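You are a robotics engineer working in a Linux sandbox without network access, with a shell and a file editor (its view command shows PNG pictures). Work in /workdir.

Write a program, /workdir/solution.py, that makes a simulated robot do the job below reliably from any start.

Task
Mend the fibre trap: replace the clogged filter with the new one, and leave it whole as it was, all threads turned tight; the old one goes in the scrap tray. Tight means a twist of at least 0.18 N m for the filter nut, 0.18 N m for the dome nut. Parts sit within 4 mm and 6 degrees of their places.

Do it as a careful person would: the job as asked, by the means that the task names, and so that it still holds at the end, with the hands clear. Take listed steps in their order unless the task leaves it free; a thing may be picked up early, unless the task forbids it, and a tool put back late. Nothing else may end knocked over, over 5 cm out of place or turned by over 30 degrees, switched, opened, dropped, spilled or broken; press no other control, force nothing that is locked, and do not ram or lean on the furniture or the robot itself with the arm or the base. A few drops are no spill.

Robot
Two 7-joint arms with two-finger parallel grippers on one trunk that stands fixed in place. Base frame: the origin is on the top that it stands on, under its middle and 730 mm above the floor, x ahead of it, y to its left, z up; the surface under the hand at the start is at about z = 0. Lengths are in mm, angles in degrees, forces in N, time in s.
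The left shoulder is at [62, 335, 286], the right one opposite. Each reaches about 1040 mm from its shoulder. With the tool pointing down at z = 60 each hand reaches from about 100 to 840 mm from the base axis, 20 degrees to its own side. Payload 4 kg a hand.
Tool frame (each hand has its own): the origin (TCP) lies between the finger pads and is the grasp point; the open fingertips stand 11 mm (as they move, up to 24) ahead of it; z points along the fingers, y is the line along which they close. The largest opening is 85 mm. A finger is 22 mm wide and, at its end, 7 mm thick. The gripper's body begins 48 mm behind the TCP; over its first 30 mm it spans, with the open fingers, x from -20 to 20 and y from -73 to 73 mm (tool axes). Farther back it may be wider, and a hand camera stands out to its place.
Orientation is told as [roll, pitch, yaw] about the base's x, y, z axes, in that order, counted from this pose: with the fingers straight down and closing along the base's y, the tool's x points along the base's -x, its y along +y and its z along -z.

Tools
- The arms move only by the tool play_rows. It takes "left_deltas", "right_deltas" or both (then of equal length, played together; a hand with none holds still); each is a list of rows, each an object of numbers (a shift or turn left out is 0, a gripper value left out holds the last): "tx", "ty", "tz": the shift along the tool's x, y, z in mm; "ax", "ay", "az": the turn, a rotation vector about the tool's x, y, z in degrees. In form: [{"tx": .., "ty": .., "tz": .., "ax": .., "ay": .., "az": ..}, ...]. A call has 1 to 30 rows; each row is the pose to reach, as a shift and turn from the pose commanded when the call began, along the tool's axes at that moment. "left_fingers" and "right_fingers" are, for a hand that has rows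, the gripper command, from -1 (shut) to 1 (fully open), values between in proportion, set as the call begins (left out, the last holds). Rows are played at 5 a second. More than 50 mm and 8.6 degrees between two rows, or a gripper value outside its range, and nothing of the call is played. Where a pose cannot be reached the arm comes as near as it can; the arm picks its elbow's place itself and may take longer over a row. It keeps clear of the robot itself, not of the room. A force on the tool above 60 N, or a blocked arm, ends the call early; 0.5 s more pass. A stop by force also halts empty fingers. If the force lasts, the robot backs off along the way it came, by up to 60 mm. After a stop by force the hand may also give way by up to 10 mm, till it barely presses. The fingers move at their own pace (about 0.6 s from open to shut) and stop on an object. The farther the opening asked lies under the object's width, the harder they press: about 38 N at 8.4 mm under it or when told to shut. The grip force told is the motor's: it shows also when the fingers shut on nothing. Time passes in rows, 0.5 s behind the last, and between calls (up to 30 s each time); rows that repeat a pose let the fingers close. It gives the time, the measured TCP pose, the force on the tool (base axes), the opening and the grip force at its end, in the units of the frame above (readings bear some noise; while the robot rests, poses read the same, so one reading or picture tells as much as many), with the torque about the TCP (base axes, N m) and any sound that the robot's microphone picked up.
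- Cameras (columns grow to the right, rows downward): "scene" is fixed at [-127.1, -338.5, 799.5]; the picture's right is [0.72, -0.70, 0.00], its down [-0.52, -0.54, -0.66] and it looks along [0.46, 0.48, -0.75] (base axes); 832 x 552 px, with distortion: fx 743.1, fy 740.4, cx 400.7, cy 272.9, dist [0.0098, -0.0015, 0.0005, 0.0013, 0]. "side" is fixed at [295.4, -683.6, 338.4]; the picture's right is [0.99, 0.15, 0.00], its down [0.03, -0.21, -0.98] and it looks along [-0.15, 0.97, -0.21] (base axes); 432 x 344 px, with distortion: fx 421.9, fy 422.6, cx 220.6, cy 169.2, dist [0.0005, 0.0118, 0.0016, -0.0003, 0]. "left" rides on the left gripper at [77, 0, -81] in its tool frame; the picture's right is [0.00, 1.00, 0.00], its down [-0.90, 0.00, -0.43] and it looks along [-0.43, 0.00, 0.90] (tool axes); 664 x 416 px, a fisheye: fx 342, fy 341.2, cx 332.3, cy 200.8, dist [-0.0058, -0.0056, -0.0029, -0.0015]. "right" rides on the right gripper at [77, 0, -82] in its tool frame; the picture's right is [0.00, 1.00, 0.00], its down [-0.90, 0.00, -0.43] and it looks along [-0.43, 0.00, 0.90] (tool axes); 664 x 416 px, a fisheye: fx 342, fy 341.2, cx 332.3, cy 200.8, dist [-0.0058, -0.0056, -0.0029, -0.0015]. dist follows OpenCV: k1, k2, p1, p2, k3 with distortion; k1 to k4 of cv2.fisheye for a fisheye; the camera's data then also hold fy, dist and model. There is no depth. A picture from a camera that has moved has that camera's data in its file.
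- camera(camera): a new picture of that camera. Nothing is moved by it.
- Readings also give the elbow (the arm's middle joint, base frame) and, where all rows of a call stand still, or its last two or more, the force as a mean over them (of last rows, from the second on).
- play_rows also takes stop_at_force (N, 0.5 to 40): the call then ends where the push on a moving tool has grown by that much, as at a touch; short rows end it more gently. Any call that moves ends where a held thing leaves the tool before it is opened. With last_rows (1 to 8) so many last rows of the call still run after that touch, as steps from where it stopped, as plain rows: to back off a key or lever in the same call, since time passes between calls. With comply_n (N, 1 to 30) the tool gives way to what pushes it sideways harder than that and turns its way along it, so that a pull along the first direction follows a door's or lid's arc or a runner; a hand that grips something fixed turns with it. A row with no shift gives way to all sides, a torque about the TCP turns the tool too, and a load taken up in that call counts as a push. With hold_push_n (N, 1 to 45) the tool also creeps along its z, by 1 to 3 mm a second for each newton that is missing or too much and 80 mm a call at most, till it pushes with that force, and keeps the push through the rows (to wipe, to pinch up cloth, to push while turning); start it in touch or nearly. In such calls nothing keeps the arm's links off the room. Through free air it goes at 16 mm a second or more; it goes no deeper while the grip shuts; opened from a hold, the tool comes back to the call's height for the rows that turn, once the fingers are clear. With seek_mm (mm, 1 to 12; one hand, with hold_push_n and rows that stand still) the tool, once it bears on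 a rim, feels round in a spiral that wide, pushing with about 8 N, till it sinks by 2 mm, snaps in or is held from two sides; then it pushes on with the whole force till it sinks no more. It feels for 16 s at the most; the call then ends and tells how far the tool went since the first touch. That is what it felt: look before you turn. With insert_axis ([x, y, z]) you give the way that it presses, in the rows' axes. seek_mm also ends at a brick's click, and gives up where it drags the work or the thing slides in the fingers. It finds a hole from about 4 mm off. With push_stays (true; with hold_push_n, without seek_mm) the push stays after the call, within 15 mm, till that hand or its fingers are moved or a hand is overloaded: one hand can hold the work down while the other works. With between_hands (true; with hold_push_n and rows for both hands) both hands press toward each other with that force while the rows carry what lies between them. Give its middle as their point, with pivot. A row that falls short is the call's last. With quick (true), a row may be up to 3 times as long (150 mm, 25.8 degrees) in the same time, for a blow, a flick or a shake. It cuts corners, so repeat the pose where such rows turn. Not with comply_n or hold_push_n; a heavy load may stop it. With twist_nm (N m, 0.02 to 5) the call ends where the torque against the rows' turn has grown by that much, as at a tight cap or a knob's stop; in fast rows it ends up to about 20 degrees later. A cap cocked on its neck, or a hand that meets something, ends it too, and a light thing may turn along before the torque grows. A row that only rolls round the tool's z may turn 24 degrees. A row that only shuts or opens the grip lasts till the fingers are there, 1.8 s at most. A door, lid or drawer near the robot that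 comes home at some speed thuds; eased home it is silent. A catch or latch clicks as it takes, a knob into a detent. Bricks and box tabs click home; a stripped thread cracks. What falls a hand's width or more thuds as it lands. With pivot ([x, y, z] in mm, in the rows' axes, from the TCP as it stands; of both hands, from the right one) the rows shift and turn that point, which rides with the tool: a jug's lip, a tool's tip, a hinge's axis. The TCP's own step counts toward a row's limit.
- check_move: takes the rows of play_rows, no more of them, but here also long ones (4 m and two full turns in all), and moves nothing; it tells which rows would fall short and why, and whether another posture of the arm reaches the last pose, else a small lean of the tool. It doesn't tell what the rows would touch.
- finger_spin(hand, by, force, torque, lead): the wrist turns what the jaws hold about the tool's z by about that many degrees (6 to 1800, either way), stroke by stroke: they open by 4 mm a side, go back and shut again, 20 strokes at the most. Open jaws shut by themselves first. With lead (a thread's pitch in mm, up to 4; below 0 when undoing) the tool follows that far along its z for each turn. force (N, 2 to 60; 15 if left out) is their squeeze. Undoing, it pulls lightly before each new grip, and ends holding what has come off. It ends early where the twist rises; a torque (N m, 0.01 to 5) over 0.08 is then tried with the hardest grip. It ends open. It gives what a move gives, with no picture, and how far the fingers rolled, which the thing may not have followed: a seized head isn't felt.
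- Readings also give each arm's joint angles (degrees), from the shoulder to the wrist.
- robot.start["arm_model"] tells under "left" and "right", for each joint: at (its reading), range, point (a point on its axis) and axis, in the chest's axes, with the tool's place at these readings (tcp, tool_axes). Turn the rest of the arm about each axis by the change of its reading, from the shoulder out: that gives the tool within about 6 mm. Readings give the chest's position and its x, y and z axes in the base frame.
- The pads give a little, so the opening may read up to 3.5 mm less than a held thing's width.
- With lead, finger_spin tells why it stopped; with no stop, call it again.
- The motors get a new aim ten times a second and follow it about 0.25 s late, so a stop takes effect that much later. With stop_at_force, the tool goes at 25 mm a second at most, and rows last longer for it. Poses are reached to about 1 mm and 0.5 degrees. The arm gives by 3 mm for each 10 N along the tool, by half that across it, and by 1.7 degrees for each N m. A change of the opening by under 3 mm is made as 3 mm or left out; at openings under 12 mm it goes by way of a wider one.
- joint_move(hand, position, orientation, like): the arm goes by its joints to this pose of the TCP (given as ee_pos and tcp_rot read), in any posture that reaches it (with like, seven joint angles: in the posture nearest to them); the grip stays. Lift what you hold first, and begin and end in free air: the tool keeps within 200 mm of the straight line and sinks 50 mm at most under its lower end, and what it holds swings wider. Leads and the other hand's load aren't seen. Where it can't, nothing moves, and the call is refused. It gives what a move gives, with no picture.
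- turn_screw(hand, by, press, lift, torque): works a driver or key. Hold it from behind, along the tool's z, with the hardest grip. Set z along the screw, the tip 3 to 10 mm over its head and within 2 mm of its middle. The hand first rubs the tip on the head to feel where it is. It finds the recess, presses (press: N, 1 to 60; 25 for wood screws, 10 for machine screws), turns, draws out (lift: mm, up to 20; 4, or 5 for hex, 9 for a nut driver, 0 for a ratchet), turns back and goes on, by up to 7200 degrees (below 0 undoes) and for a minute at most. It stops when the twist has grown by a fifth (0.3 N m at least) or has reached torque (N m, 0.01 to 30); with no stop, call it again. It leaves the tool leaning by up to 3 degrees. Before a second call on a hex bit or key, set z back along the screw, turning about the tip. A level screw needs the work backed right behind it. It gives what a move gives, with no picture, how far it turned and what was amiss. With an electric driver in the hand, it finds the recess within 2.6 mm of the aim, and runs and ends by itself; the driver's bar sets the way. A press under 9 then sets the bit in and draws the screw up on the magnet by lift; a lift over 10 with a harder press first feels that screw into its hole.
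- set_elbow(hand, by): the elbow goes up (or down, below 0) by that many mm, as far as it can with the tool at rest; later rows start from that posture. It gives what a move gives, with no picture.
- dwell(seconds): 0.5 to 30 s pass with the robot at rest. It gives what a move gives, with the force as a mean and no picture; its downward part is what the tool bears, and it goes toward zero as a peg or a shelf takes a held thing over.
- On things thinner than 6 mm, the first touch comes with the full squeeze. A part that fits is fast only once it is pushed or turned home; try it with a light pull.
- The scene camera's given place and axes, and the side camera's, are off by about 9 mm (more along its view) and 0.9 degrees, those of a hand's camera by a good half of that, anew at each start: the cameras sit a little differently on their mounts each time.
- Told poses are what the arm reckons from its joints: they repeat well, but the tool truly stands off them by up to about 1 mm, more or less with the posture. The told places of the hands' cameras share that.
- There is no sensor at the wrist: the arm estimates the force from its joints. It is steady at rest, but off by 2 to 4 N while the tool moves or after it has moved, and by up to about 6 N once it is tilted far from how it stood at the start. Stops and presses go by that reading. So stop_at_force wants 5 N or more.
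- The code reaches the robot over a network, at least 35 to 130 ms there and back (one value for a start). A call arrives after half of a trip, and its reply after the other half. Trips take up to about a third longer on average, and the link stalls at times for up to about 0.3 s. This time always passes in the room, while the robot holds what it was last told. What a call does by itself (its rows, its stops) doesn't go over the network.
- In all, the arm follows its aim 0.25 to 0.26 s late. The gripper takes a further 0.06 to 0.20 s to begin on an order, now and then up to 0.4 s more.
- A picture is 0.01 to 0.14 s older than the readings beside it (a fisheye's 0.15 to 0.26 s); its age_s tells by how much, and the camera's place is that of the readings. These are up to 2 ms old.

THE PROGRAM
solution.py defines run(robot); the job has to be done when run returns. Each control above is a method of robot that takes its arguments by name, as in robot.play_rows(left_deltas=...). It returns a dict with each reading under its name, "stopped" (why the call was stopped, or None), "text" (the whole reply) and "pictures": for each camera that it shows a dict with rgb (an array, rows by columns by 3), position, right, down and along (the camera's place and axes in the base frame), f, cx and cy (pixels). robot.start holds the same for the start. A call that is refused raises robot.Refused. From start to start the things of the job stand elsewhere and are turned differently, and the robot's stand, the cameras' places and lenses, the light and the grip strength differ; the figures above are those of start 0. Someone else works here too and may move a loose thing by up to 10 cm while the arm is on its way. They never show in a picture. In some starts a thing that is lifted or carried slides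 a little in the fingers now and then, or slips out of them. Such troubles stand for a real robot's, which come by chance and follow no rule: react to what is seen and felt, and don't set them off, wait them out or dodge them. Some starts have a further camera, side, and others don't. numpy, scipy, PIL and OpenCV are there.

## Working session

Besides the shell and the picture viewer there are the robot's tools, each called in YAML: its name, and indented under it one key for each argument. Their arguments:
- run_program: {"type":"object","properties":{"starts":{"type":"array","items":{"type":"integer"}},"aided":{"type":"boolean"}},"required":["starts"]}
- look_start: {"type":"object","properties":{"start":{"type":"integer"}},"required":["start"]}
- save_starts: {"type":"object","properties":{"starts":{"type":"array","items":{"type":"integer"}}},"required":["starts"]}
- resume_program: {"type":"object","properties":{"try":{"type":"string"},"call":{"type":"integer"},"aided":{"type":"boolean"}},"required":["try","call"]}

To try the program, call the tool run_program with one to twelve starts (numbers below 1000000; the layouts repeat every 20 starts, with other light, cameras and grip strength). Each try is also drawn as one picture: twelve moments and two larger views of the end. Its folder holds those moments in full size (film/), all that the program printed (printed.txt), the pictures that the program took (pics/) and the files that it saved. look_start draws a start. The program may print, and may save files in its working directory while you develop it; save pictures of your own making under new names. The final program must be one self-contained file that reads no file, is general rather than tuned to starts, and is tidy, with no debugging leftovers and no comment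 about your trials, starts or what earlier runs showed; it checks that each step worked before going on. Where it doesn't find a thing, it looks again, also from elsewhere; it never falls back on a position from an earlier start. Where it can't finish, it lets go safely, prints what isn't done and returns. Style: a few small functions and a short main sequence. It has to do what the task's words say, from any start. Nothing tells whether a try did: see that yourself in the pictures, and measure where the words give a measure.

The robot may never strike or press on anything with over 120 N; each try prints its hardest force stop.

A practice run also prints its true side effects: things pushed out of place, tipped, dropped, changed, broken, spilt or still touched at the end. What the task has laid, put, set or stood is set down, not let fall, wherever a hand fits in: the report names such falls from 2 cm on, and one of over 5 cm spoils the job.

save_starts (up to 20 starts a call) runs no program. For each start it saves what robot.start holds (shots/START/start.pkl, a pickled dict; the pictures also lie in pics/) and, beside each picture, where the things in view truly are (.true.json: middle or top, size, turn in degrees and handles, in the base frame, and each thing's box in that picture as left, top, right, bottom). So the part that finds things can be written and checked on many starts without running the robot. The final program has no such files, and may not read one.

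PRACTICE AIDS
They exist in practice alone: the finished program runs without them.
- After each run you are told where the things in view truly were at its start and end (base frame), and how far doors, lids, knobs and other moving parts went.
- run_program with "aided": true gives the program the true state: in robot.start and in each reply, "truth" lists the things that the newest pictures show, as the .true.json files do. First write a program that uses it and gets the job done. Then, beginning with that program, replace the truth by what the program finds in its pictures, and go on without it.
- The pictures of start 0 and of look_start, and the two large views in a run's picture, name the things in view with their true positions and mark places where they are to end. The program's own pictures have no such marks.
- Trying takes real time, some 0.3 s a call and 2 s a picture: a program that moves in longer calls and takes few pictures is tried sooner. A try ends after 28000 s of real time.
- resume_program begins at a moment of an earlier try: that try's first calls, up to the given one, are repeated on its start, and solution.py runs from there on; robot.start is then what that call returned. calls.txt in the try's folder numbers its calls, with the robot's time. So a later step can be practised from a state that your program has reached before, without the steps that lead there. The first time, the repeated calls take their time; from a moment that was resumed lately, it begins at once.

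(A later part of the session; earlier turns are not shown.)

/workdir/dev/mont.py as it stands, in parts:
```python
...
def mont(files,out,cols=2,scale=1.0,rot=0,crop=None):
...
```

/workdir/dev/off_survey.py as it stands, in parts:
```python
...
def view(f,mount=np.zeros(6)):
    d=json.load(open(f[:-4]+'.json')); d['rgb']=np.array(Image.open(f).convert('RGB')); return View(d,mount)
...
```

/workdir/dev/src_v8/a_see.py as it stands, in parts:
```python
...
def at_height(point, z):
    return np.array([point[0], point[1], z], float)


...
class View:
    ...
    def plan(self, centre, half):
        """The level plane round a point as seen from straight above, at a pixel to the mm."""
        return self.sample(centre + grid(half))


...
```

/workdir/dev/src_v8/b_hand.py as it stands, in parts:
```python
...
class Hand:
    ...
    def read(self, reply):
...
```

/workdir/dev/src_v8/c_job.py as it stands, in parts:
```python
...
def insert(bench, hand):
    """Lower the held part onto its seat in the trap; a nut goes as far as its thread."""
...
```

```bash
cd /workdir; ls runs/066_start240 runs/066_start244 runs/066_start248; ls runs/066_start240/pics | wc -l; cat dev/wrap.py; cat dev/pick.py; cat dev/sheet.py
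```

```text
runs/066_start240:
calls.txt
film
film.png
pics
printed.txt
solution.py

runs/066_start244:
calls.txt
film
film.png
pics
printed.txt
solution.py

runs/066_start248:
calls.txt
film
film.png
pics
printed.txt
solution.py
218


# ================================================================== development wrapper
import sys, time, pickle, traceback
LOG = open('log.txt', 'w', buffering=1)
np.set_printoptions(precision=2, suppress=True, linewidth=200)
def log(*a): print(*a, file=LOG)
NAMES = {id(v): k for k, v in list(globals().items()) if isinstance(v, Kind)}
TRUE = dict(DOME_NUT='dome nut', FILTER_NUT='filter nut', LID='filter lid', SLEEVE='foam sleeve', OLD_FILTER='clogged filter', NEW_FILTER='new filter', DOME='trap dome', NECK='trap dome', HEM='foam sleeve', TRAY='scrap tray')
class Spy:
    def __init__(self, robot):
        self.r = robot; self.start = robot.start; self.Refused = robot.Refused; self.n = 0; self.seen = {}; self.truth = []; self.t = 0
        self.things(robot.start)
    def things(self, rep):
        if rep.get('truth') is None: return
        self.truth = [t for t in rep['truth'] if 'centre' in t]
        for t in self.truth:
            key = (t['name'], tuple(t['centre']), t['yaw'] if 'nut' not in t['name'] else 0, t['tilt'])
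            if key not in self.seen:
                self.seen[key] = 1
                log('      truth', t['name'], t['centre'], 'yaw', t['yaw'], 'tilt', t['tilt'], t['foot_top_z'])
    def __getattr__(self, name):
        f = getattr(self.r, name)
        def call(**kw):
            self.n += 1
            try: rep = f(**kw)
            except self.r.Refused as e:
                log('#%d %s REFUSED %s' % (self.n, name, e)); raise
            self.t = rep.get('t', self.t)
            h = kw.get('hand') or ('left' if 'left_deltas' in kw else 'right')
            if name == 'dwell': pass
            elif name == 'check_move': pass
            elif name == 'camera': log('#%d camera %s' % (self.n, kw['camera']))
            else:
                rows = kw.get(h+'_deltas')
                o = {k: (round(v, 2) if isinstance(v, float) else v) for k, v in kw.items() if not k.endswith('_deltas') and k not in ('hand', 'like', 'position', 'orientation')}
                if h+'_fingers' in o: o['gap'] = round((kw[h+'_fingers']+1)*42.5, 1); del o[h+'_fingers']
                d = '' if not rows else '%dx' % len(rows) + str([round(rows[-1].get(k, 0), 1) for k in ('tx', 'ty', 'tz', 'az')])
                log('#%d t%s %s %s%s %s -> %s %s F%s Tz %s gap %s/%s j%s' % (self.n, rep.get('t'), h[0].upper(), '' if rows else name, d, o or '', rep.get(h+'_ee_pos'), rep.get(h+'_tcp_rot'), rep.get(h+'_force'), (rep.get(h+'_ft_torque') or [0]*3)[2], rep.get(h+'_finger_gap'), rep.get(h+'_grasp_force'), [int(rep[h+'_joint angles'][k]) for k in (2, 3, 6)] if h+'_joint angles' in rep else ''))
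            if name != 'camera':
                for l in rep['text'].split('\n'):
                    if l.strip() and not (l.startswith(('left_', 'right_', 'chest', 't:', 'head pan')) or 'joints allow' in l or 'every row is in' in l): log('      |', l)
            self.things(rep)
            return rep
        return call
SPY = None
def brief(x):
    if isinstance(x, Part): return x.name
    if isinstance(x, Hand): return x.side
    if isinstance(x, (list, tuple)): return '[' + ' '.join(brief(v) for v in x[:(1 if len(x) > 4 else 4)]) + ']'
    if isinstance(x, (float, np.floating)): return '%.2f' % x
    if isinstance(x, (np.ndarray, int, bool, str, np.bool_)): return str(x).replace('\n', '')
    return '.'
def traced(name, before=True):
    f = globals()[name]
    def g(*a, **k):
        if before: log('>>', name, *[brief(x) for x in a], '@%d' % SPY.n)
        t = time.process_time()
        try: r = f(*a, **k)
        except Trouble as e:
            log('!!', name, e, '@%d' % SPY.n); raise
        if r is not None or not before: log('<<', name, *([] if before else [brief(x) for x in a]), '=', brief(r), 'cpu %.1f' % (time.process_time()-t))
        return r
    g.__name__ = name
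    globals()[name] = g
for n in ('survey', 'remove', 'scrap', 'refit', 'recover', 'approach', 'search', 'straddle', 'lift', 'set_down', 'insert', 'unscrew', 'tighten', 'free_lid', 'set_upright', 'turn_over', 'lay_down'):
    if n in globals(): traced(n)
for n in ('go_to_best', 'calibrate', 'find_marks', 'watch', 'locate', 'draw_tight'):
    if n in globals(): traced(n, False)
def nearest_truth(kind, place):
    T = [t for t in SPY.truth if t['name'] == TRUE.get(NAMES.get(id(kind)))]
    if not T: return ''
    t = min(T, key=lambda t: apart(np.array(t['centre']), place))
    return 'err %s tyaw %s tilt %s' % (place - [*t['centre'][:2], t['foot_top_z'][0]], t['yaw'], t['tilt'])
_sightings = sightings
def sightings(view, kind, place, reach, yaws=(0.0,), count=1):
    for s in _sightings(view, kind, place, reach, yaws, count):
        who = sys._getframe(1).f_code.co_name
        if who == 'sight': who = sys._getframe(2).f_code.co_name
        if who not in ('calibrate', 'find_marks', '<genexpr>', 'postures') and (reach < 400 or s.quality > 0.55):
            log('   see', NAMES.get(id(kind)), who, 'r', reach, s.place, 'yaw %.1f q %.2f' % (s.yaw, s.quality), 'd', s.place - place, nearest_truth(kind, s.place))
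        yield s
_postures = postures
def postures(view, kind, near, reach):
    for s in _postures(view, kind, near, reach):
        log('   posture r', reach, s.place, 'q %.2f' % s.quality, 'top', s.top, nearest_truth(kind, s.place))
        yield s
_check_load = check_load
def check_load(hand):
    look = hand.look; keep = []
    hand.look = lambda: keep.append(look()) or keep[0]
    try: _check_load(hand)
    finally: del hand.look
    p, y, q = fit(keep[0], hand.load.kind, hand.held, hand.yaw + hand.skew, 3.0)
    log('   load', hand.load.name, 'hang', hand.hang, 'skew %.2f' % wrap(hand.skew), 'share %.2f' % q, 'gap', hand.gap, nearest_truth(hand.load.kind, hand.held))
_survey = survey
def survey(bench):
    _survey(bench)
    pickle.dump(dict(centre=bench.centre, ears=bench.ears, open=bench.open_table.clip(0, 255).astype(np.uint8), tray=(bench.tray.place, bench.tray.yaw), new=bench.new_filter.place,
                     mounts=[h.mount for h in bench.hands], marks=[h.marks for h in bench.hands]), open('survey.pkl', 'wb'))
    if STOP_AFTER_SURVEY: raise SystemError
survey.__name__ = 'survey'
STOP_AFTER_SURVEY = False
import zlib, base64
def parts_of(b): return [b.old_filter, b.new_filter, b.tray, *b.covers]
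def dump_state(bench, step, part):
    st = dict(step=step.__name__, part=part[0].name if part else None, centre=bench.centre, ears=bench.ears, berths={p.name: c for p, c in bench.berths.items()},
              open=None if bench.open_table is None else bench.open_table.clip(-12, 240).round().astype(np.int16),
              hand=bench.hand and bench.hand.side, parts=[(p.loose, p.place, p.yaw) for p in parts_of(bench)], tops=[p.top for p in parts_of(bench)],
              hands=[(h.mount, h.marks, h.aim, h.aim_axes) for h in bench.hands])
    open('state_%d.z' % (SPY.n + BASE), 'wb').write(zlib.compress(pickle.dumps(st)))
STATE, BASE = None, 0
_attempt = attempt
def attempt(bench, step, *part):
    global STATE
    if STATE and step.__name__ in ('recover', 'leave'): STATE = None
    if STATE:
        if step.__name__ == 'survey':
            bench.centre, bench.ears, bench.open_table = STATE['centre'], STATE['ears'], STATE['open'].astype(float)
            bench.berths = {p: STATE['berths'][p.name] for p in bench.covers if p.name in STATE.get('berths', {})}
            for p, v in zip(parts_of(bench), STATE['parts']): p.loose, p.place, p.yaw = v
            for p, v in zip(parts_of(bench), STATE.get('tops', [])): p.top = v
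            for h, v in zip(bench.hands, STATE['hands']):
                h.mount, h.marks = v[:2]
                if len(v) > 2: h.aim, h.aim_axes = v[2:]
                if h.side == STATE['hand']: bench.hand = h
            return True
        if (step.__name__, part[0].name) != (STATE['step'], STATE['part']): return True
        STATE = None
    log('== STEP', step.__name__, *[p.name for p in part], '@%d' % (SPY.n + BASE))
    dump_state(bench, step, part)
    return _attempt(bench, step, *part)
_run = run
def run(robot):
    global SPY
    if STATE: robot.start = robot.dwell(seconds=0.5)
    SPY = Spy(robot)
    try: _run(SPY)
    except SystemError: pass
    except Exception:
        log(traceback.format_exc()); print(traceback.format_exc()[-500:])
    print('calls', SPY.n, 't', SPY.t, 'cpu %.0f' % time.process_time())
import sys,glob,os
sys.path.insert(0,'dev'); from mont import mont
F=[]
for spec in sys.argv[1:]:
    run,a,b=spec.split(':')
    P=sorted((f for f in glob.glob(f'runs/{run}/pics/*.png') if not os.path.basename(f).startswith('000_')),key=lambda f:int(os.path.basename(f).split('_')[0]))
    F+=P[int(a):int(b)]
mont(F,'dev/m.png',7,0.4)
import sys,glob,os
sys.path.insert(0,'dev'); from mont import mont
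run,a,b=sys.argv[1],int(sys.argv[2]),int(sys.argv[3]); out=sys.argv[4] if len(sys.argv)>4 else 'dev/m.png'
P=sorted((f for f in glob.glob(f'runs/{run}/pics/*.png') if not os.path.basename(f).startswith('000_')),key=lambda f:int(os.path.basename(f).split('_')[0]))
print(len(P)); mont(P[a:b],out,7,0.4)
```

View /workdir/runs/066_start240/film.png

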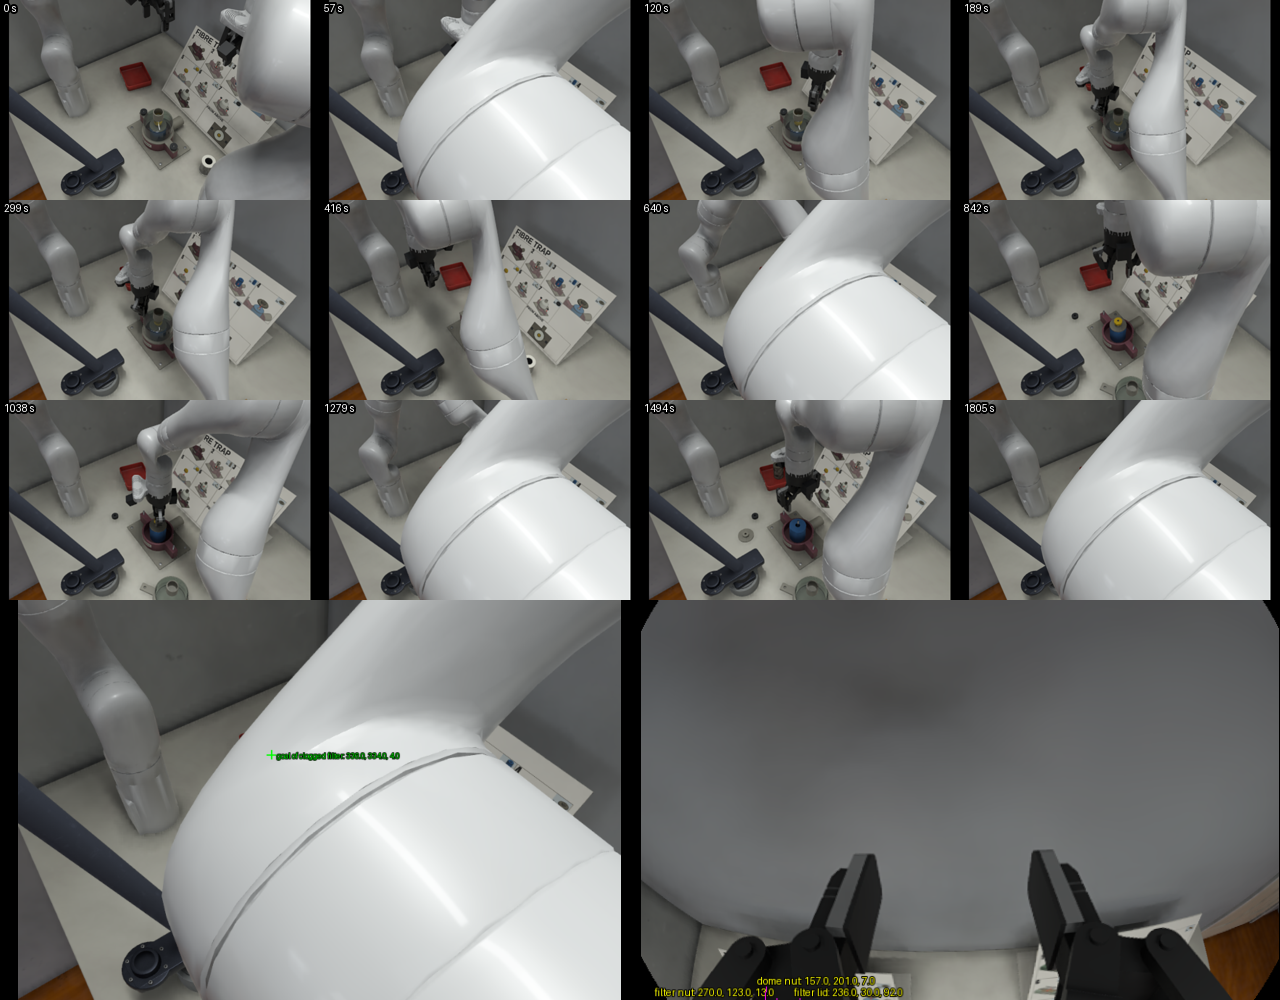

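View /workdir/runs/066_start244/film.png

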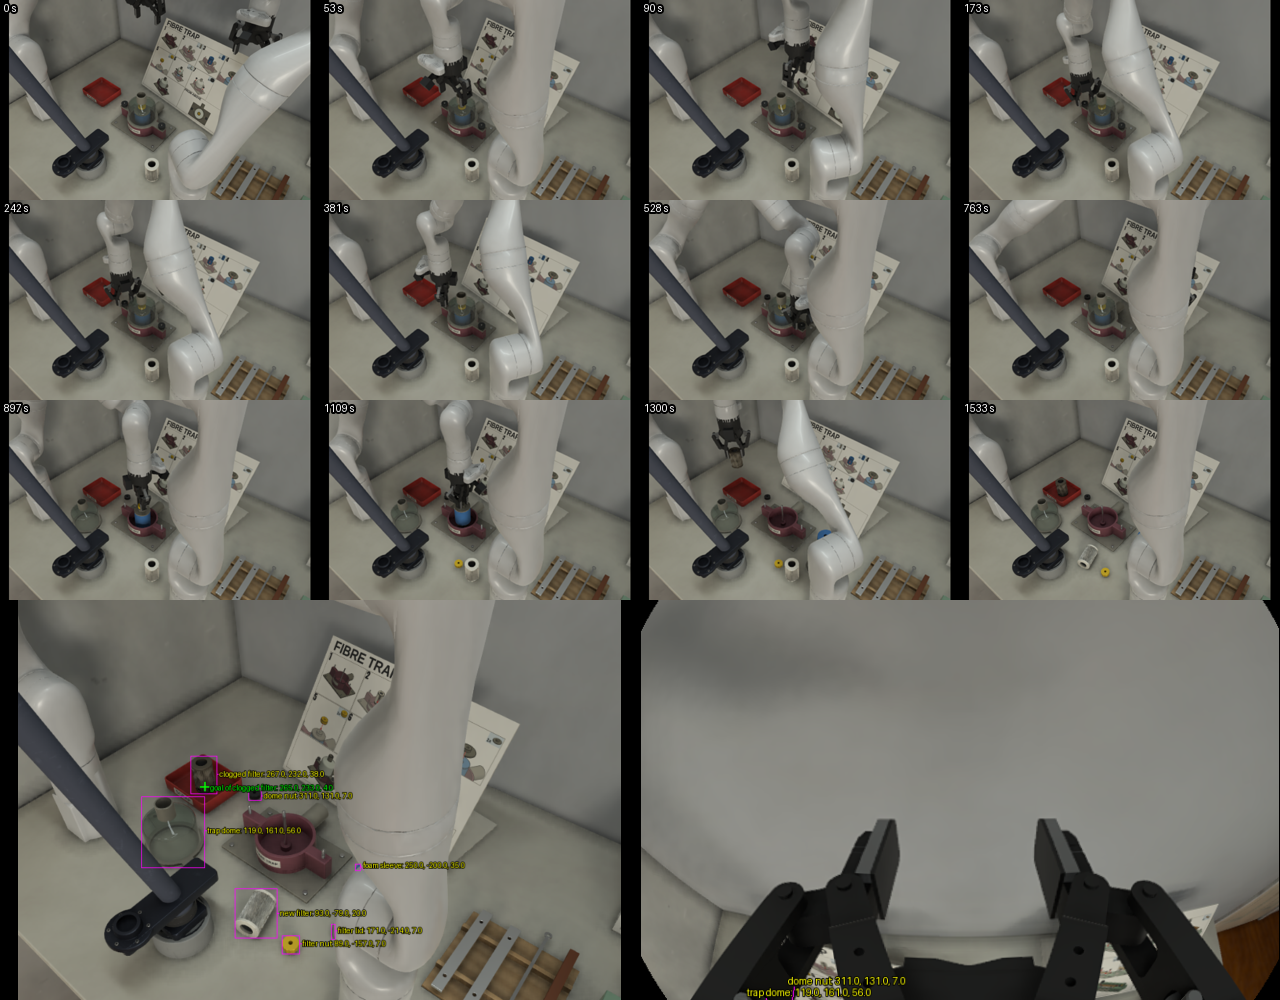

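View /workdir/runs/066_start248/film.png

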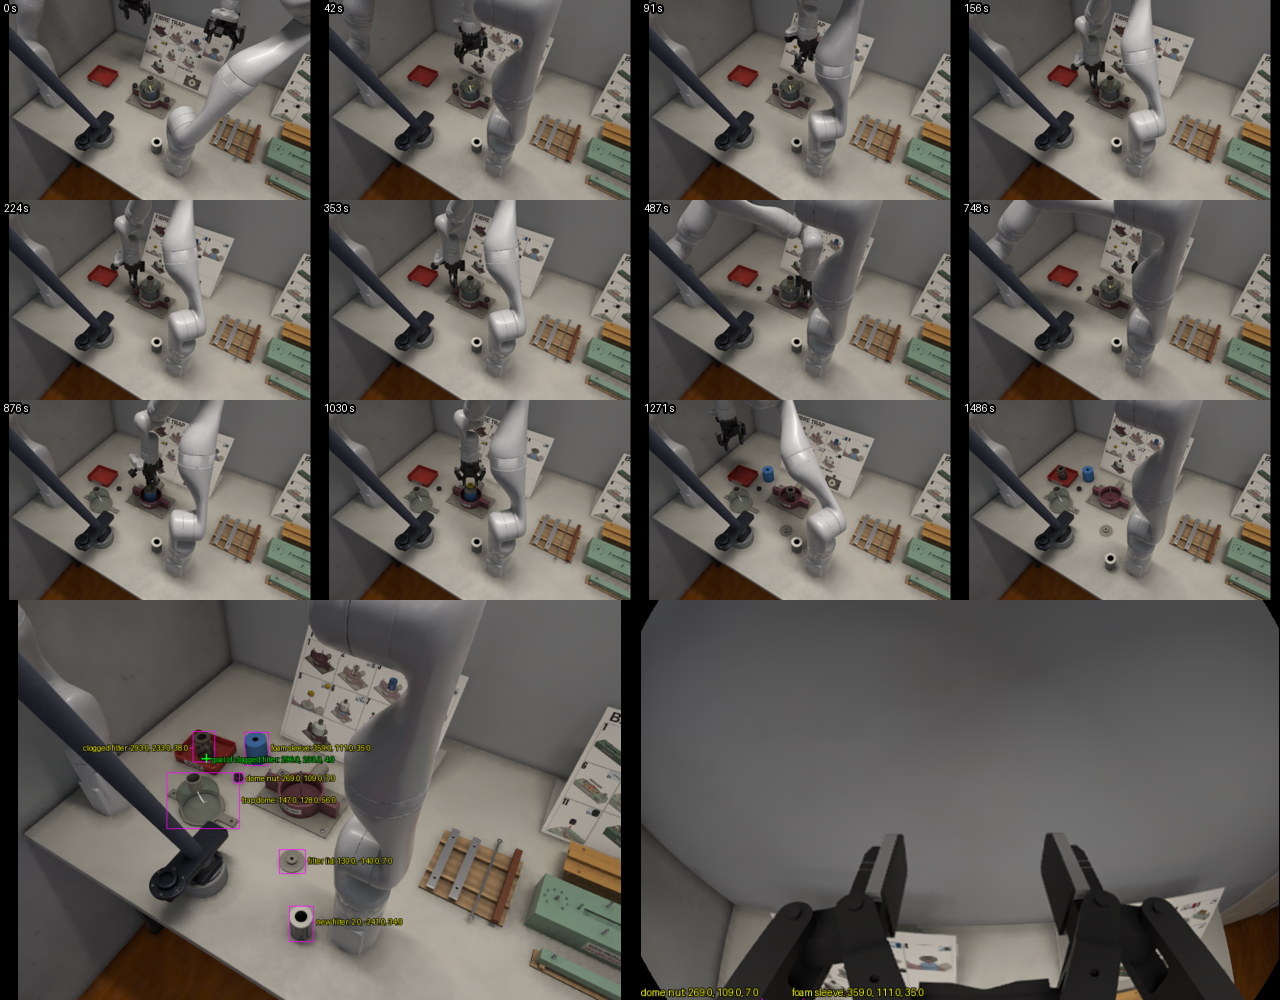

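```bash
cd /workdir; for s in 240 244 248; do ls runs/066_start$s/pics | wc -l; done; sed -n 660,780p runs/066_start244/calls.txt | cut -c1-220; python3 dev/pick.py 066_start244:-56:-1
```

```text
218
180
146
660 1367.4 s dwell
661 1367.5 s camera
662 1368.9 s play_rows
663 1369.9 s play_rows
664 1374.5 s play_rows
665 1376.3 s play_rows
666 1377.5 s dwell
667 1377.6 s camera
668 1378.2 s check_move
669 1379.9 s play_rows
670 1380.7 s play_rows
671 1382.5 s play_rows
672 1384.1 s play_rows
673 1386.6 s play_rows
674 1388.8 s play_rows
675 1389.9 s dwell
676 1390.0 s camera
677 1391.3 s dwell
678 1391.4 s camera
679 1392.9 s play_rows
680 1397.5 s play_rows
681 1398.9 s play_rows
682 1400.0 s dwell
683 1400.1 s camera
684 1401.3 s play_rows
685 1403.7 s play_rows
686 1403.9 s check_move
687 1405.3 s play_rows
688 1406.2 s play_rows
689 1407.7 s play_rows
690 1408.8 s dwell
691 1408.9 s camera
692 1410.3 s dwell
693 1410.4 s camera
694 1412.2 s play_rows
695 1416.8 s play_rows
696 1418.1 s play_rows
697 1419.2 s dwell
698 1419.3 s camera
699 1420.5 s play_rows
700 1423.5 s play_rows
701 1423.7 s check_move
702 1425.1 s play_rows
703 1425.9 s play_rows
704 1427.3 s play_rows
705 1428.4 s dwell
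706 1428.5 s camera
707 1429.8 s dwell
708 1429.9 s camera
709 1431.6 s play_rows
710 1436.2 s play_rows
711 1437.4 s play_rows
712 1438.5 s dwell
713 1438.6 s camera
714 1439.9 s play_rows
715 1442.1 s play_rows
716 1442.4 s check_move
717 1443.8 s play_rows
718 1444.6 s play_rows
719 1446.8 s play_rows
720 1447.9 s dwell
721 1448.0 s camera
722 1449.3 s dwell
723 1449.4 s camera
724 1451.1 s play_rows
725 1455.7 s play_rows
726 1456.9 s play_rows
727 1458.0 s dwell
728 1458.1 s camera
729 1459.3 s play_rows
730 1461.7 s play_rows
731 1461.9 s check_move
732 1463.5 s play_rows
733 1464.4 s play_rows
734 1466.0 s play_rows
735 1467.1 s dwell
736 1467.2 s camera
737 1468.5 s dwell
738 1468.6 s camera
739 1470.3 s play_rows
740 1474.9 s play_rows
741 1476.1 s play_rows
742 1477.2 s dwell
743 1477.3 s camera
744 1478.7 s play_rows
745 1480.9 s play_rows
746 1481.1 s check_move
747 1482.7 s play_rows
748 1483.6 s play_rows
749 1485.0 s play_rows
750 1486.1 s dwell
751 1486.2 s camera
752 1487.5 s dwell
753 1487.7 s camera
754 1489.3 s play_rows
755 1494.0 s play_rows
756 1495.2 s play_rows
757 1496.3 s dwell
758 1496.4 s camera
759 1497.6 s play_rows
760 1500.6 s play_rows
761 1500.8 s check_move
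762 1502.2 s play_rows
763 1503.0 s play_rows
764 1505.1 s play_rows
765 1506.2 s dwell
766 1506.3 s camera
767 1507.7 s dwell
768 1507.8 s camera
769 1509.5 s play_rows
770 1514.1 s play_rows
771 1515.3 s play_rows
772 1516.4 s dwell
773 1516.5 s camera
774 1517.8 s play_rows
775 1520.1 s play_rows
776 1522.3 s play_rows
777 1524.2 s play_rows
778 1525.5 s play_rows
779 1532.8 s joint_move
```

View /workdir/dev/m.png

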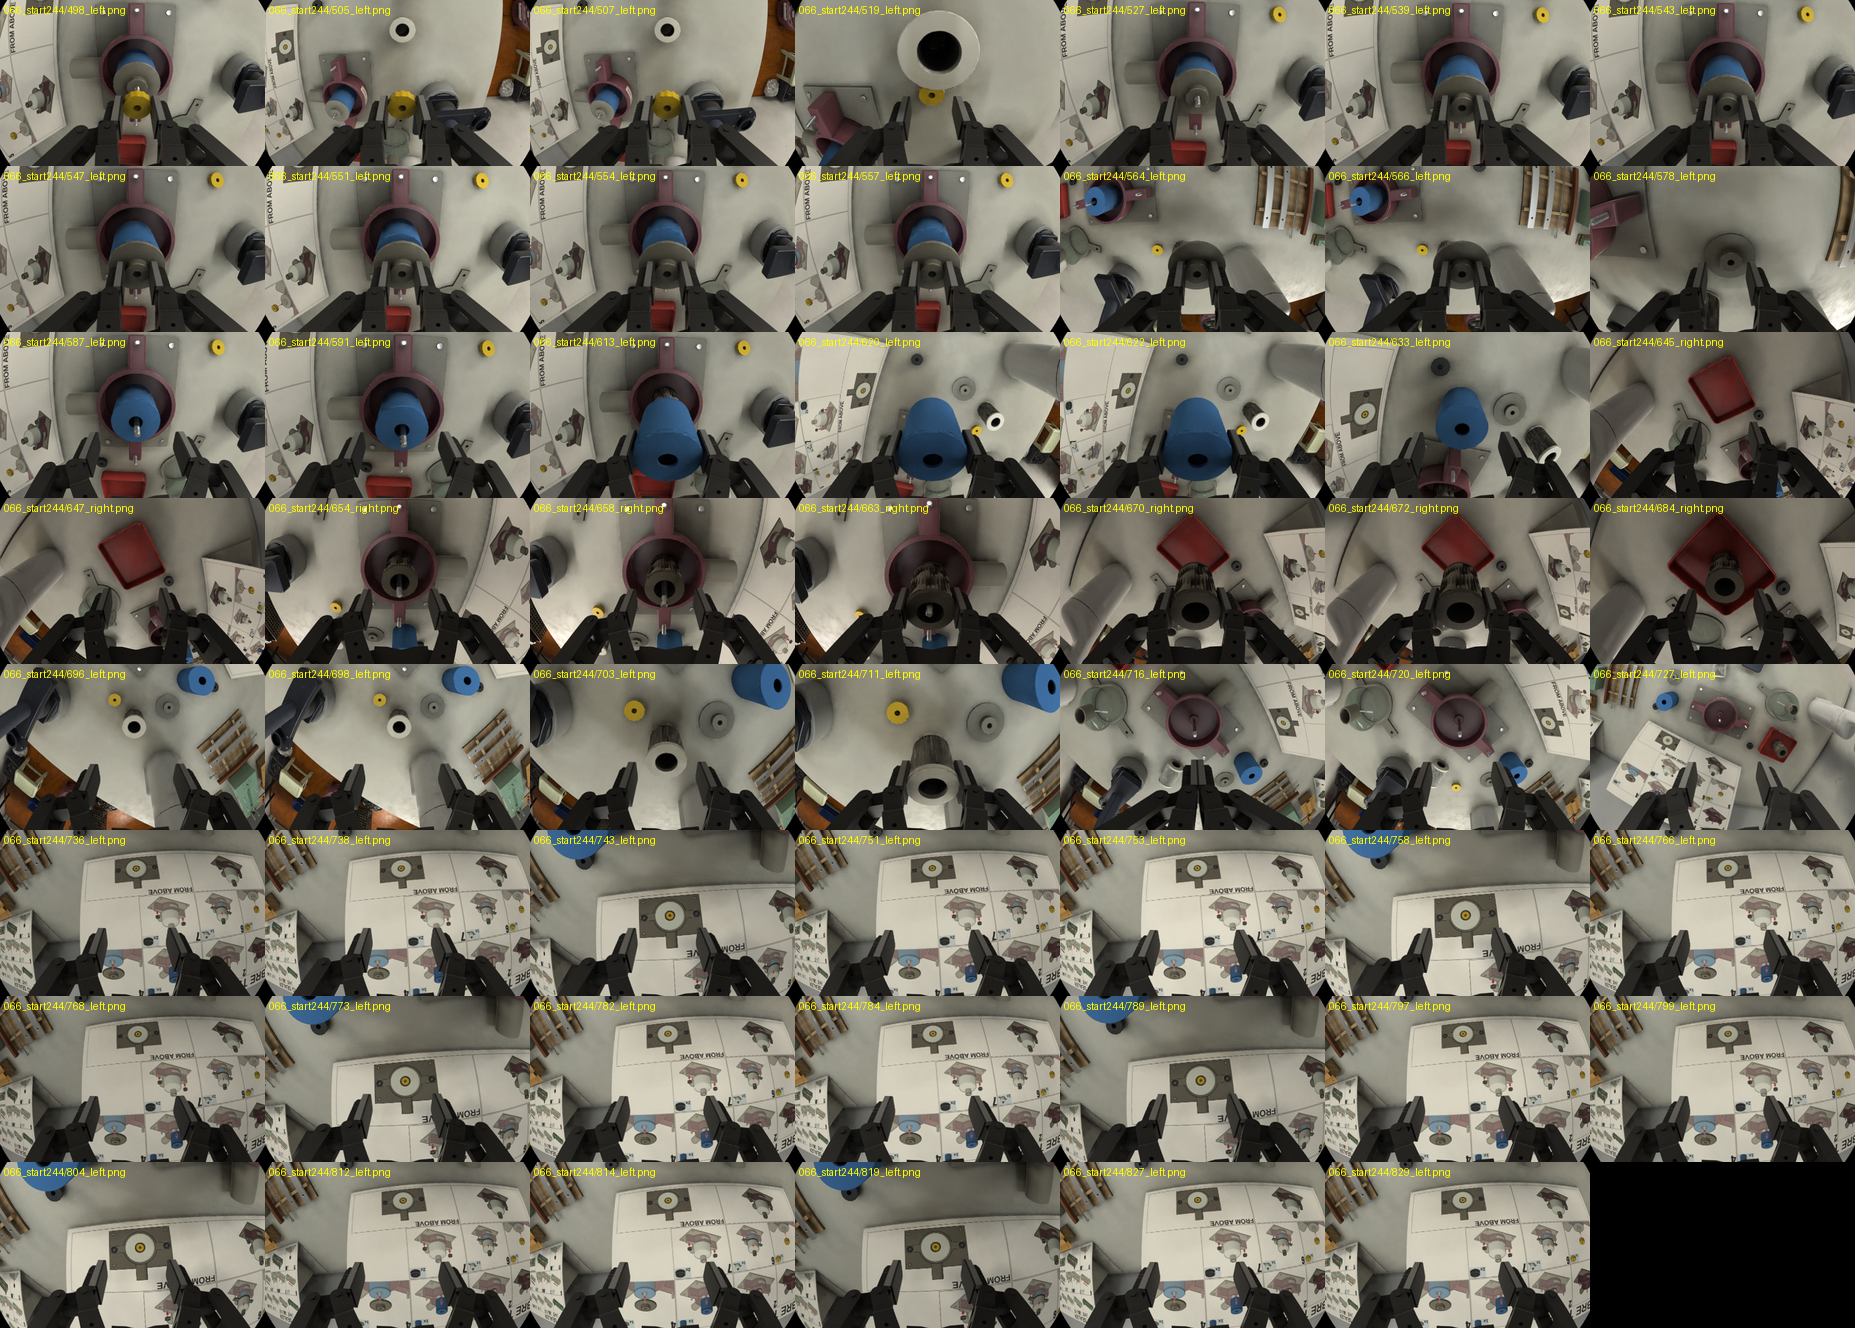

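```bash
cd /workdir; ls -t dev | head -20; cat dev/off_survey.py; cat dev/mk*state*.py 2>/dev/null; python3 - <<'E'
import sys,glob,os
sys.path.insert(0,'dev'); from mont import mont
def P(run): return sorted((f for f in glob.glob(f'runs/{run}/pics/*.png') if not os.path.basename(f).startswith('000_')),key=lambda f:int(os.path.basename(f).split('_')[0]))
a=P('066_start240'); b=P('066_start248')
mont(a[-28:-8]+b[-4:],'dev/m.png',6,0.45)
E
grep -h -B0 "slipped" runs/*/log.txt | cut -c1-50 | sort | uniq -c | sort -rn | head -5; for f in $(grep -l "slipped" runs/*/log.txt); do awk -v f=$f '/^== STEP/{s=$0} /^!!.*slipped/{print f, s}' $f | uniq; done | cut -c1-90 | tail -40
```

```text
m.png
src_v8
final_v8.py
wrap.py
t231b.py
u3.py
t_marks.py
t_line.py
t231.py
st231.pkl
t236.py
pick.py
m3.png
m2.png
m1.png
sheet.py
final_v7.py
src_v7
t_perch.py
u2.py
"""redo the survey of finished runs from their pictures -> dev/surveys.pkl"""
import pickle,glob,sys,json,os,numpy as np
from PIL import Image
from multiprocessing import Pool
exec(open('/workdir/src/a_see.py').read()+open('/workdir/src/b_hand.py').read()+open('/workdir/src/c_job.py').read())
cv2.setNumThreads(1)
class R: start=pickle.load(open(sorted(glob.glob('/workdir/shots/*/start.pkl'))[0],'rb'))
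def view(f,mount=np.zeros(6)):
    d=json.load(open(f[:-4]+'.json')); d['rgb']=np.array(Image.open(f).convert('RGB')); return View(d,mount)
def pics(run): return sorted((f for f in glob.glob(f'runs/{run}/pics/*.png') if not os.path.basename(f).startswith('000_')),key=lambda f:int(os.path.basename(f).split('_')[0]))
def one(run):
    P=pics(run); b=Bench(R)
    for k in range(6):
        marks=find_marks(view(P[k]),b.centre)
        if marks is not None: break
    b.centre=at_height(marks[2],0); views=[view(f) for f in P[k+1:k+17]]
    for h,vs in zip(b.hands,(views[:8],views[8:])):
        h.mount,m=calibrate(vs,marks); h.marks=np.array([*m[:2],m[:2].mean(0)])
    left,right,rod=np.mean([h.marks for h in b.hands],axis=0)
    b.centre,b.ears=at_height(rod,0),bearing(left-right)
    for part in (b.tray,b.new_filter): assert locate(b,part,views[:4]+views[8:12],400,0.6)
    bare=np.any([bare_table(v,b.centre,TABLE) for v in views],axis=0)
    known=[c for p in b.others(None) for c in cylinders(p.shape,p.place,p.yaw)]
    for centre,radius,_ in known+cylinders(TRAP_SHAPE,b.centre,b.ears): bare|=apart(b.centre+grid(TABLE),centre)<radius+25
    return run,dict(centre=b.centre,ears=b.ears,open=(distances(distances(~bare)<12)-12).astype(np.float32),tray=(b.tray.place,b.tray.yaw),new=b.new_filter.place,mounts=[h.mount for h in b.hands],marks=[h.marks for h in b.hands])
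if __name__=='__main__':
    runs=[os.path.basename(r) for r in sorted(glob.glob('runs/05[56]_start*'))]
    with Pool(4) as p: pickle.dump(dict(p.map(one,runs)),open('dev/surveys.pkl','wb'))
     70 --
      2 trouble it slipped out of the fingers
      2 !! refit it slipped out of the fingers @723
      2 !! refit it slipped out of the fingers @690
      2 !! recover it slipped out of the fingers @755
runs/018_start25/log.txt 
runs/033_start40/log.txt == STEP remove left dome nut @59
runs/038_start60/log.txt == STEP refit sleeve @680
runs/038_start61/log.txt == STEP refit sleeve @639
runs/038_start61/log.txt == STEP recover @780
runs/038_start62/log.txt == STEP remove left dome nut @60
runs/038_start62/log.txt == STEP refit sleeve @639
runs/038_start63/log.txt == STEP refit sleeve @677
runs/038_start65/log.txt == STEP refit sleeve @729
runs/038_start71/log.txt == STEP refit sleeve @656
runs/038_start73/log.txt == STEP refit sleeve @663
runs/038_start73/log.txt == STEP recover @802
runs/038_start79/log.txt == STEP refit sleeve @666
runs/038_start79/log.txt == STEP recover @755
runs/043_start69/log.txt == STEP refit sleeve @648
runs/045_start81/log.txt == STEP refit sleeve @685
runs/045_start85/log.txt == STEP refit sleeve @616
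runs/045_start90/log.txt == STEP refit sleeve @650
runs/045_start93/log.txt == STEP refit sleeve @659
runs/045_start94/log.txt == STEP remove right dome nut @200
runs/045_start96/log.txt == STEP refit sleeve @658
runs/048_start103/log.txt == STEP refit sleeve @667
runs/048_start106/log.txt == STEP remove sleeve @507
runs/048_start113/log.txt == STEP remove sleeve @496
runs/050_start130/log.txt == STEP remove left dome nut @60
runs/050_start133/log.txt == STEP remove left dome nut @60
runs/050_start138/log.txt == STEP remove filter nut @379
runs/050_start139/log.txt == STEP remove lid @474
runs/052_start138/log.txt == STEP set_upright filter nut @473
runs/053_start138/log.txt == STEP set_upright left dome nut @653
runs/057_start152/log.txt == STEP remove sleeve @565
```

View /workdir/dev/m.png

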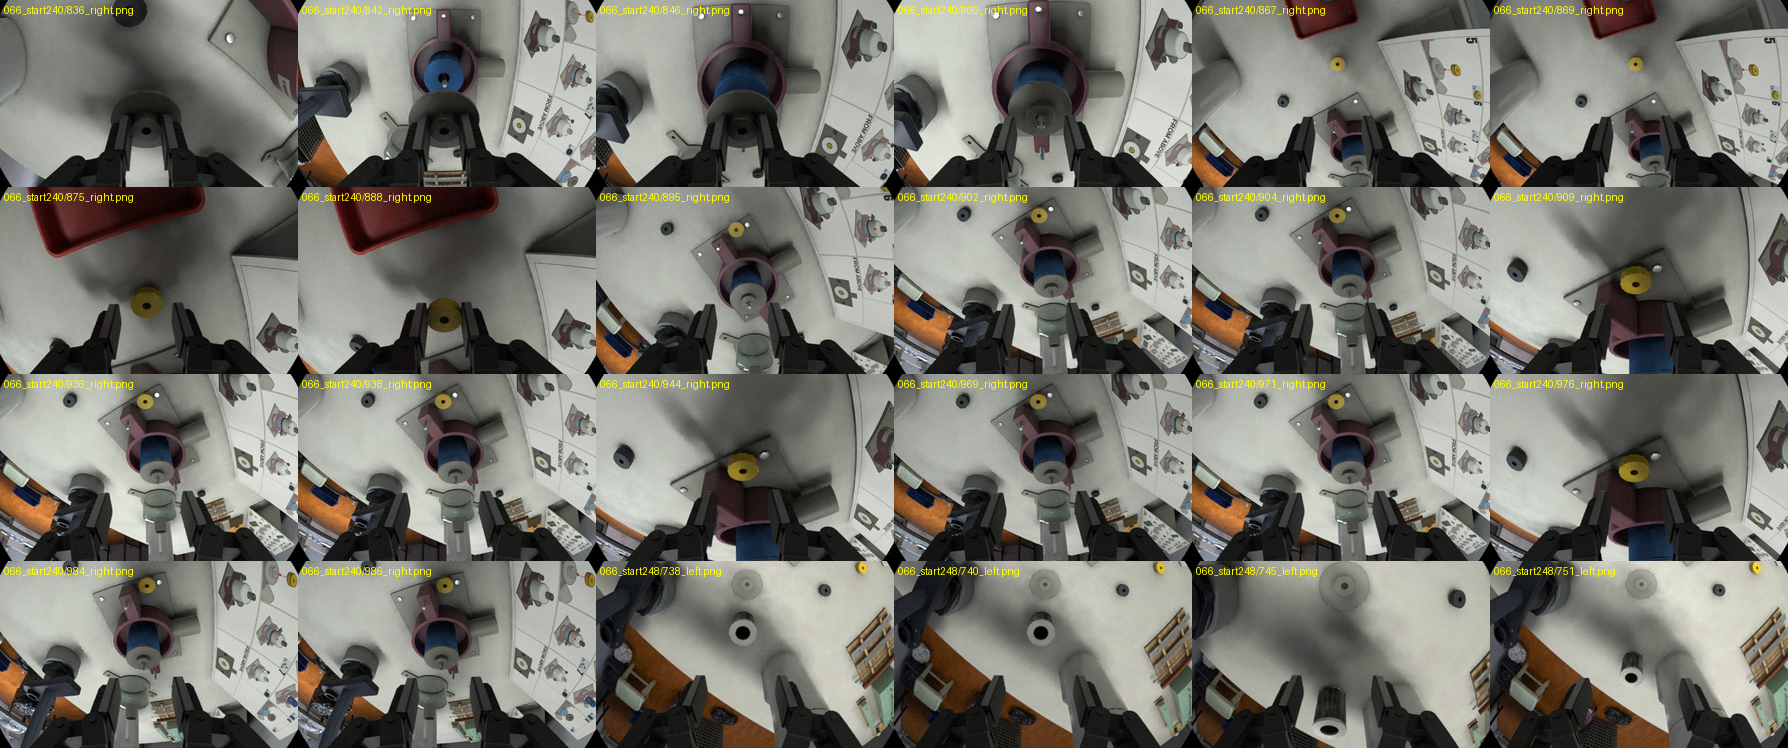

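```bash
cd /workdir; cat dev/t231.py; echo ------; cat dev/t231b.py; echo -----; ls -la runs/061_start231/state*; grep -n camera runs/066_start240/calls.txt | tail -32 | tr '\n' ';'; echo; sed -n 625,668p runs/066_start244/calls.txt | tr '\n' ';'; echo; grep camera runs/066_start248/calls.txt | tail -6 | tr '\n' ';'; sed -n 670,705p runs/066_start248/calls.txt | tr '\n' ';'
```

```text
exec(open('dev/off_survey.py').read().split("if __name__")[0])
np.set_printoptions(precision=1,suppress=True,linewidth=200)
run='061_start231'
if not os.path.exists('dev/st231.pkl'): pickle.dump(one(run)[1],open('dev/st231.pkl','wb'))
st=pickle.load(open('dev/st231.pkl','rb')); b=Bench(R); b.centre=st['centre']; b.open_table=st['open']
true=np.array([108,-283,0.])
print('room at true',b.room(true))
def do(n):
    f=glob.glob(f'runs/{run}/pics/{n}_*.png')[0]; v=view(f,st['mounts']['right' in f]); o=[f'{n} eye {v.eye}']
    o.append('  rough '+str([(s.place[:2].round().tolist(),round(s.quality,2),int(b.room(s.place))) for s in sightings(v,FILTER_NUT,b.centre,400,count=4)]))
    o.append('  post '+str([(s.place[:2].round().tolist(),round(s.quality,2)) for s in postures(v,FILTER_NUT,b.centre,400)]))
    s=sight(v,FILTER_NUT,true,20); p=next(postures(v,FILTER_NUT,true,8))
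    o.append('  true rough %s %.2f posture %s %.2f %s'%(s.place,s.quality,p.place,p.quality,p.top))
    return '\n'.join(o)
with Pool(4) as p: print('\n'.join(p.map(do,[890,896,960,965,970,979,984])))
im=np.clip(st['open']*2+60,0,255).astype(np.uint8); im[st['open']<=-12]=0; im=cv2.cvtColor(im,cv2.COLOR_GRAY2BGR)
for p,c in ((true,(0,255,255)),(np.array([62,-335,0]),(0,0,255)),(np.array([62,335,0]),(0,0,255)),(0*UP,(0,0,255)),(b.centre,(0,255,0))):
    q=(p-b.centre+TABLE).astype(int); cv2.circle(im,(int(q[0]),int(q[1])),8,c,-1)
im=cv2.rotate(cv2.flip(im,0),cv2.ROTATE_90_COUNTERCLOCKWISE); im=cv2.resize(im,(700,700))
a=cv2.resize(cv2.imread(f'runs/{run}/pics/970_left.png')[200:375,270:445],(700,700),interpolation=cv2.INTER_CUBIC)
c=cv2.resize(cv2.imread(f'runs/{run}/pics/979_right.png')[60:235,489:664],(700,700),interpolation=cv2.INTER_CUBIC)
cv2.imwrite('dev/m.png',np.hstack([im,a,c]))
------
exec(open('dev/off_survey.py').read().split("if __name__")[0])
st=pickle.load(open('dev/st231.pkl','rb')); b=Bench(R); b.centre=st['centre']; b.open_table=st['open']; b.ears=st['ears']
nut=b.covers[3]; nut.loose=True
for p in ([108,-282.6,0],[106,-285,0],[112,-278,0]):
    nut.place=np.array(p,float)
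    try: print(p,[(h.side,y,l) for h,_,y,l in stances(b,nut,b.hands,nut.place[None],leans=(TIP,-TIP))])
    except Trouble as e: print(e)
    print([round(float(norm(b.hands[1].reach(nut.place+215*UP,tool_axes(0,-40,y))[0])),1) for y in (195,210,225,240,255)])
-----
-rw-r--r-- 1 agent agent 73261 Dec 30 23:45 runs/061_start231/state_828.z
748:748 1492.0 s camera;755:755 1499.3 s camera;757:757 1500.5 s camera;762:762 1511.4 s camera;776:776 1524.5 s camera;782:782 1532.9 s camera;786:786 1538.9 s camera;800:800 1554.8 s camera;807:807 1561.3 s camera;809:809 1562.8 s camera;814:814 1573.3 s camera;827:827 1585.8 s camera;834:834 1593.0 s camera;841:841 1598.9 s camera;843:843 1600.3 s camera;848:848 1610.8 s camera;875:875 1646.2 s camera;877:877 1647.6 s camera;882:882 1658.3 s camera;907:907 1692.5 s camera;909:909 1694.0 s camera;914:914 1704.8 s camera;922:922 1712.5 s camera;924:924 1714.0 s camera;936:936 1732.4 s camera;938:938 1733.8 s camera;948:948 1749.9 s camera;950:950 1751.3 s camera;960:960 1767.5 s camera;962:962 1769.0 s camera;972:972 1784.8 s camera;974:974 1786.3 s camera;
625 1315.5 s camera;626 1317.0 s play_rows;627 1319.4 s play_rows;628 1320.8 s play_rows;629 1324.3 s joint_move;630 1327.8 s joint_move;631 1327.9 s check_move;632 1329.3 s play_rows;633 1332.8 s play_rows;634 1334.9 s play_rows;635 1335.7 s play_rows;636 1336.8 s dwell;637 1336.9 s camera;638 1338.1 s dwell;639 1338.2 s camera;640 1340.1 s play_rows;641 1344.7 s play_rows;642 1346.1 s play_rows;643 1347.2 s dwell;644 1347.3 s camera;645 1348.1 s play_rows;646 1348.9 s play_rows;647 1349.7 s play_rows;648 1353.1 s play_rows;649 1354.8 s play_rows;650 1356.8 s play_rows;651 1358.0 s dwell;652 1358.0 s camera;653 1359.6 s play_rows;654 1361.8 s play_rows;655 1362.6 s play_rows;656 1363.7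 s dwell;657 1363.8 s camera;658 1365.5 s play_rows;659 1366.2 s play_rows;660 1367.4 s dwell;661 1367.5 s camera;662 1368.9 s play_rows;663 1369.9 s play_rows;664 1374.5 s play_rows;665 1376.3 s play_rows;666 1377.5 s dwell;667 1377.6 s camera;668 1378.2 s check_move;
652 1378.9 s camera;667 1401.2 s camera;678 1415.0 s camera;680 1416.5 s camera;685 1425.3 s camera;691 1431.2 s camera;670 1404.9 s play_rows;671 1406.3 s play_rows;672 1408.4 s joint_move;673 1409.2 s play_rows;674 1410.7 s play_rows;675 1412.9 s play_rows;676 1413.8 s play_rows;677 1414.9 s dwell;678 1415.0 s camera;679 1416.4 s dwell;680 1416.5 s camera;681 1418.0 s play_rows;682 1422.6 s play_rows;683 1424.1 s play_rows;684 1425.2 s dwell;685 1425.3 s camera;686 1426.6 s play_rows;687 1428.8 s play_rows;688 1429.1 s check_move;689 1429.9 s play_rows;690 1431.1 s dwell;691 1431.2 s camera;692 1431.5 s check_move;693 1431.7 s check_move;694 1431.8 s check_move;695 1431.9 s check_move;696 1432.1 s check_move;697 1432.2 s check_move;698 1432.3 s check_move;699 1432.5 s check_move;700 1432.6 s check_move;701 1432.8 s check_move;702 1432.9 s check_move;703 1433.1 s check_move;704 1433.2 s check_move;705 1433.3 s check_move;
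```

```bash
cd /workdir; cat > dev/mkstate.py <<'E'
exec(open('dev/off_survey.py').read().split("if __name__")[0])
import zlib
np.set_printoptions(precision=1,suppress=True,linewidth=200)
runs=['066_start240','066_start244','066_start248']
with Pool(3) as p: S=dict(p.map(one,runs))
pickle.dump(S,open('dev/st066.pkl','wb'))
P=lambda x,y,z=0:np.array([x,y,z],float)
# old,new,tray,left nut,right nut,dome,filter nut,lid,sleeve
def state(run,call,step,part,hand,parts):
    s=S[run]; parts[2]=(True,*s['tray'])
    st=dict(step=step,part=part,centre=s['centre'],ears=s['ears'],berths={},open=s['open'].clip(-12,240).round().astype(np.int16),hand=hand,parts=parts,hands=list(zip(s['mounts'],s['marks'])))
    open(f'runs/{run}/state_{call}.z','wb').write(zlib.compress(pickle.dumps(st)))
N=(False,None,0.)
state(runs[0],834,'refit','filter nut','right',[(True,P(355,336,4),0),N,0,(True,P(157,201),0),(True,P(270,-211),0),(True,P(140,-171),30),(True,P(270,123),0),N,N])
state(runs[1],657,'refit','new filter','left',[(True,P(267,232,4),0),(True,P(97,-179),0),0,(True,P(311,131),0),(True,P(291,-251),0),(True,P(119,161),-15),(True,P(89,-157),0),(True,P(171,-214),0),(True,P(250,-200),0)])
state(runs[2],691,'refit','new filter','left',[(True,P(293,233,4),0),(True,P(2,-241),0),0,(True,P(269,109),0),(True,P(239,-250),0),(True,P(147,128),1),(True,P(358,-270),0),(True,P(130,-140),0),(True,P(359,111),0)])
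ims=[]
s=S[runs[1]]
for n,z in (('716_left',6),('720_left',50),('727_left',6)):
    v=view(f'runs/{runs[1]}/pics/{n}.png',s['mounts'][0]); im=(v.plan(at_height(s['centre'],z),200).clip(0,1.3)/1.3*255).astype(np.uint8)[...,::-1].copy()
    im=cv2.resize(im,None,fx=1.5,fy=1.5)
    for k in range(0,401,50): cv2.line(im,(int(k*1.5),0),(int(k*1.5),600),(255,0,0),1); cv2.line(im,(0,int(k*1.5)),(600,int(k*1.5)),(255,0,0),1)
    ims.append(im)
cv2.imwrite('dev/m.png',np.hstack(ims)); print(s['centre'],s['ears'])
E
python3 dev/mkstate.py; python3 - <<'E'
import cv2,numpy as np
a=[cv2.imread(f'/workdir/runs/066_start244/pics/{n}_left.png') for n in (716,720,727)]
cv2.imwrite('/workdir/dev/m1.png',np.hstack(a))
E
```

```text
[237.7 -19.9   0. ] 90.04324476607876
```

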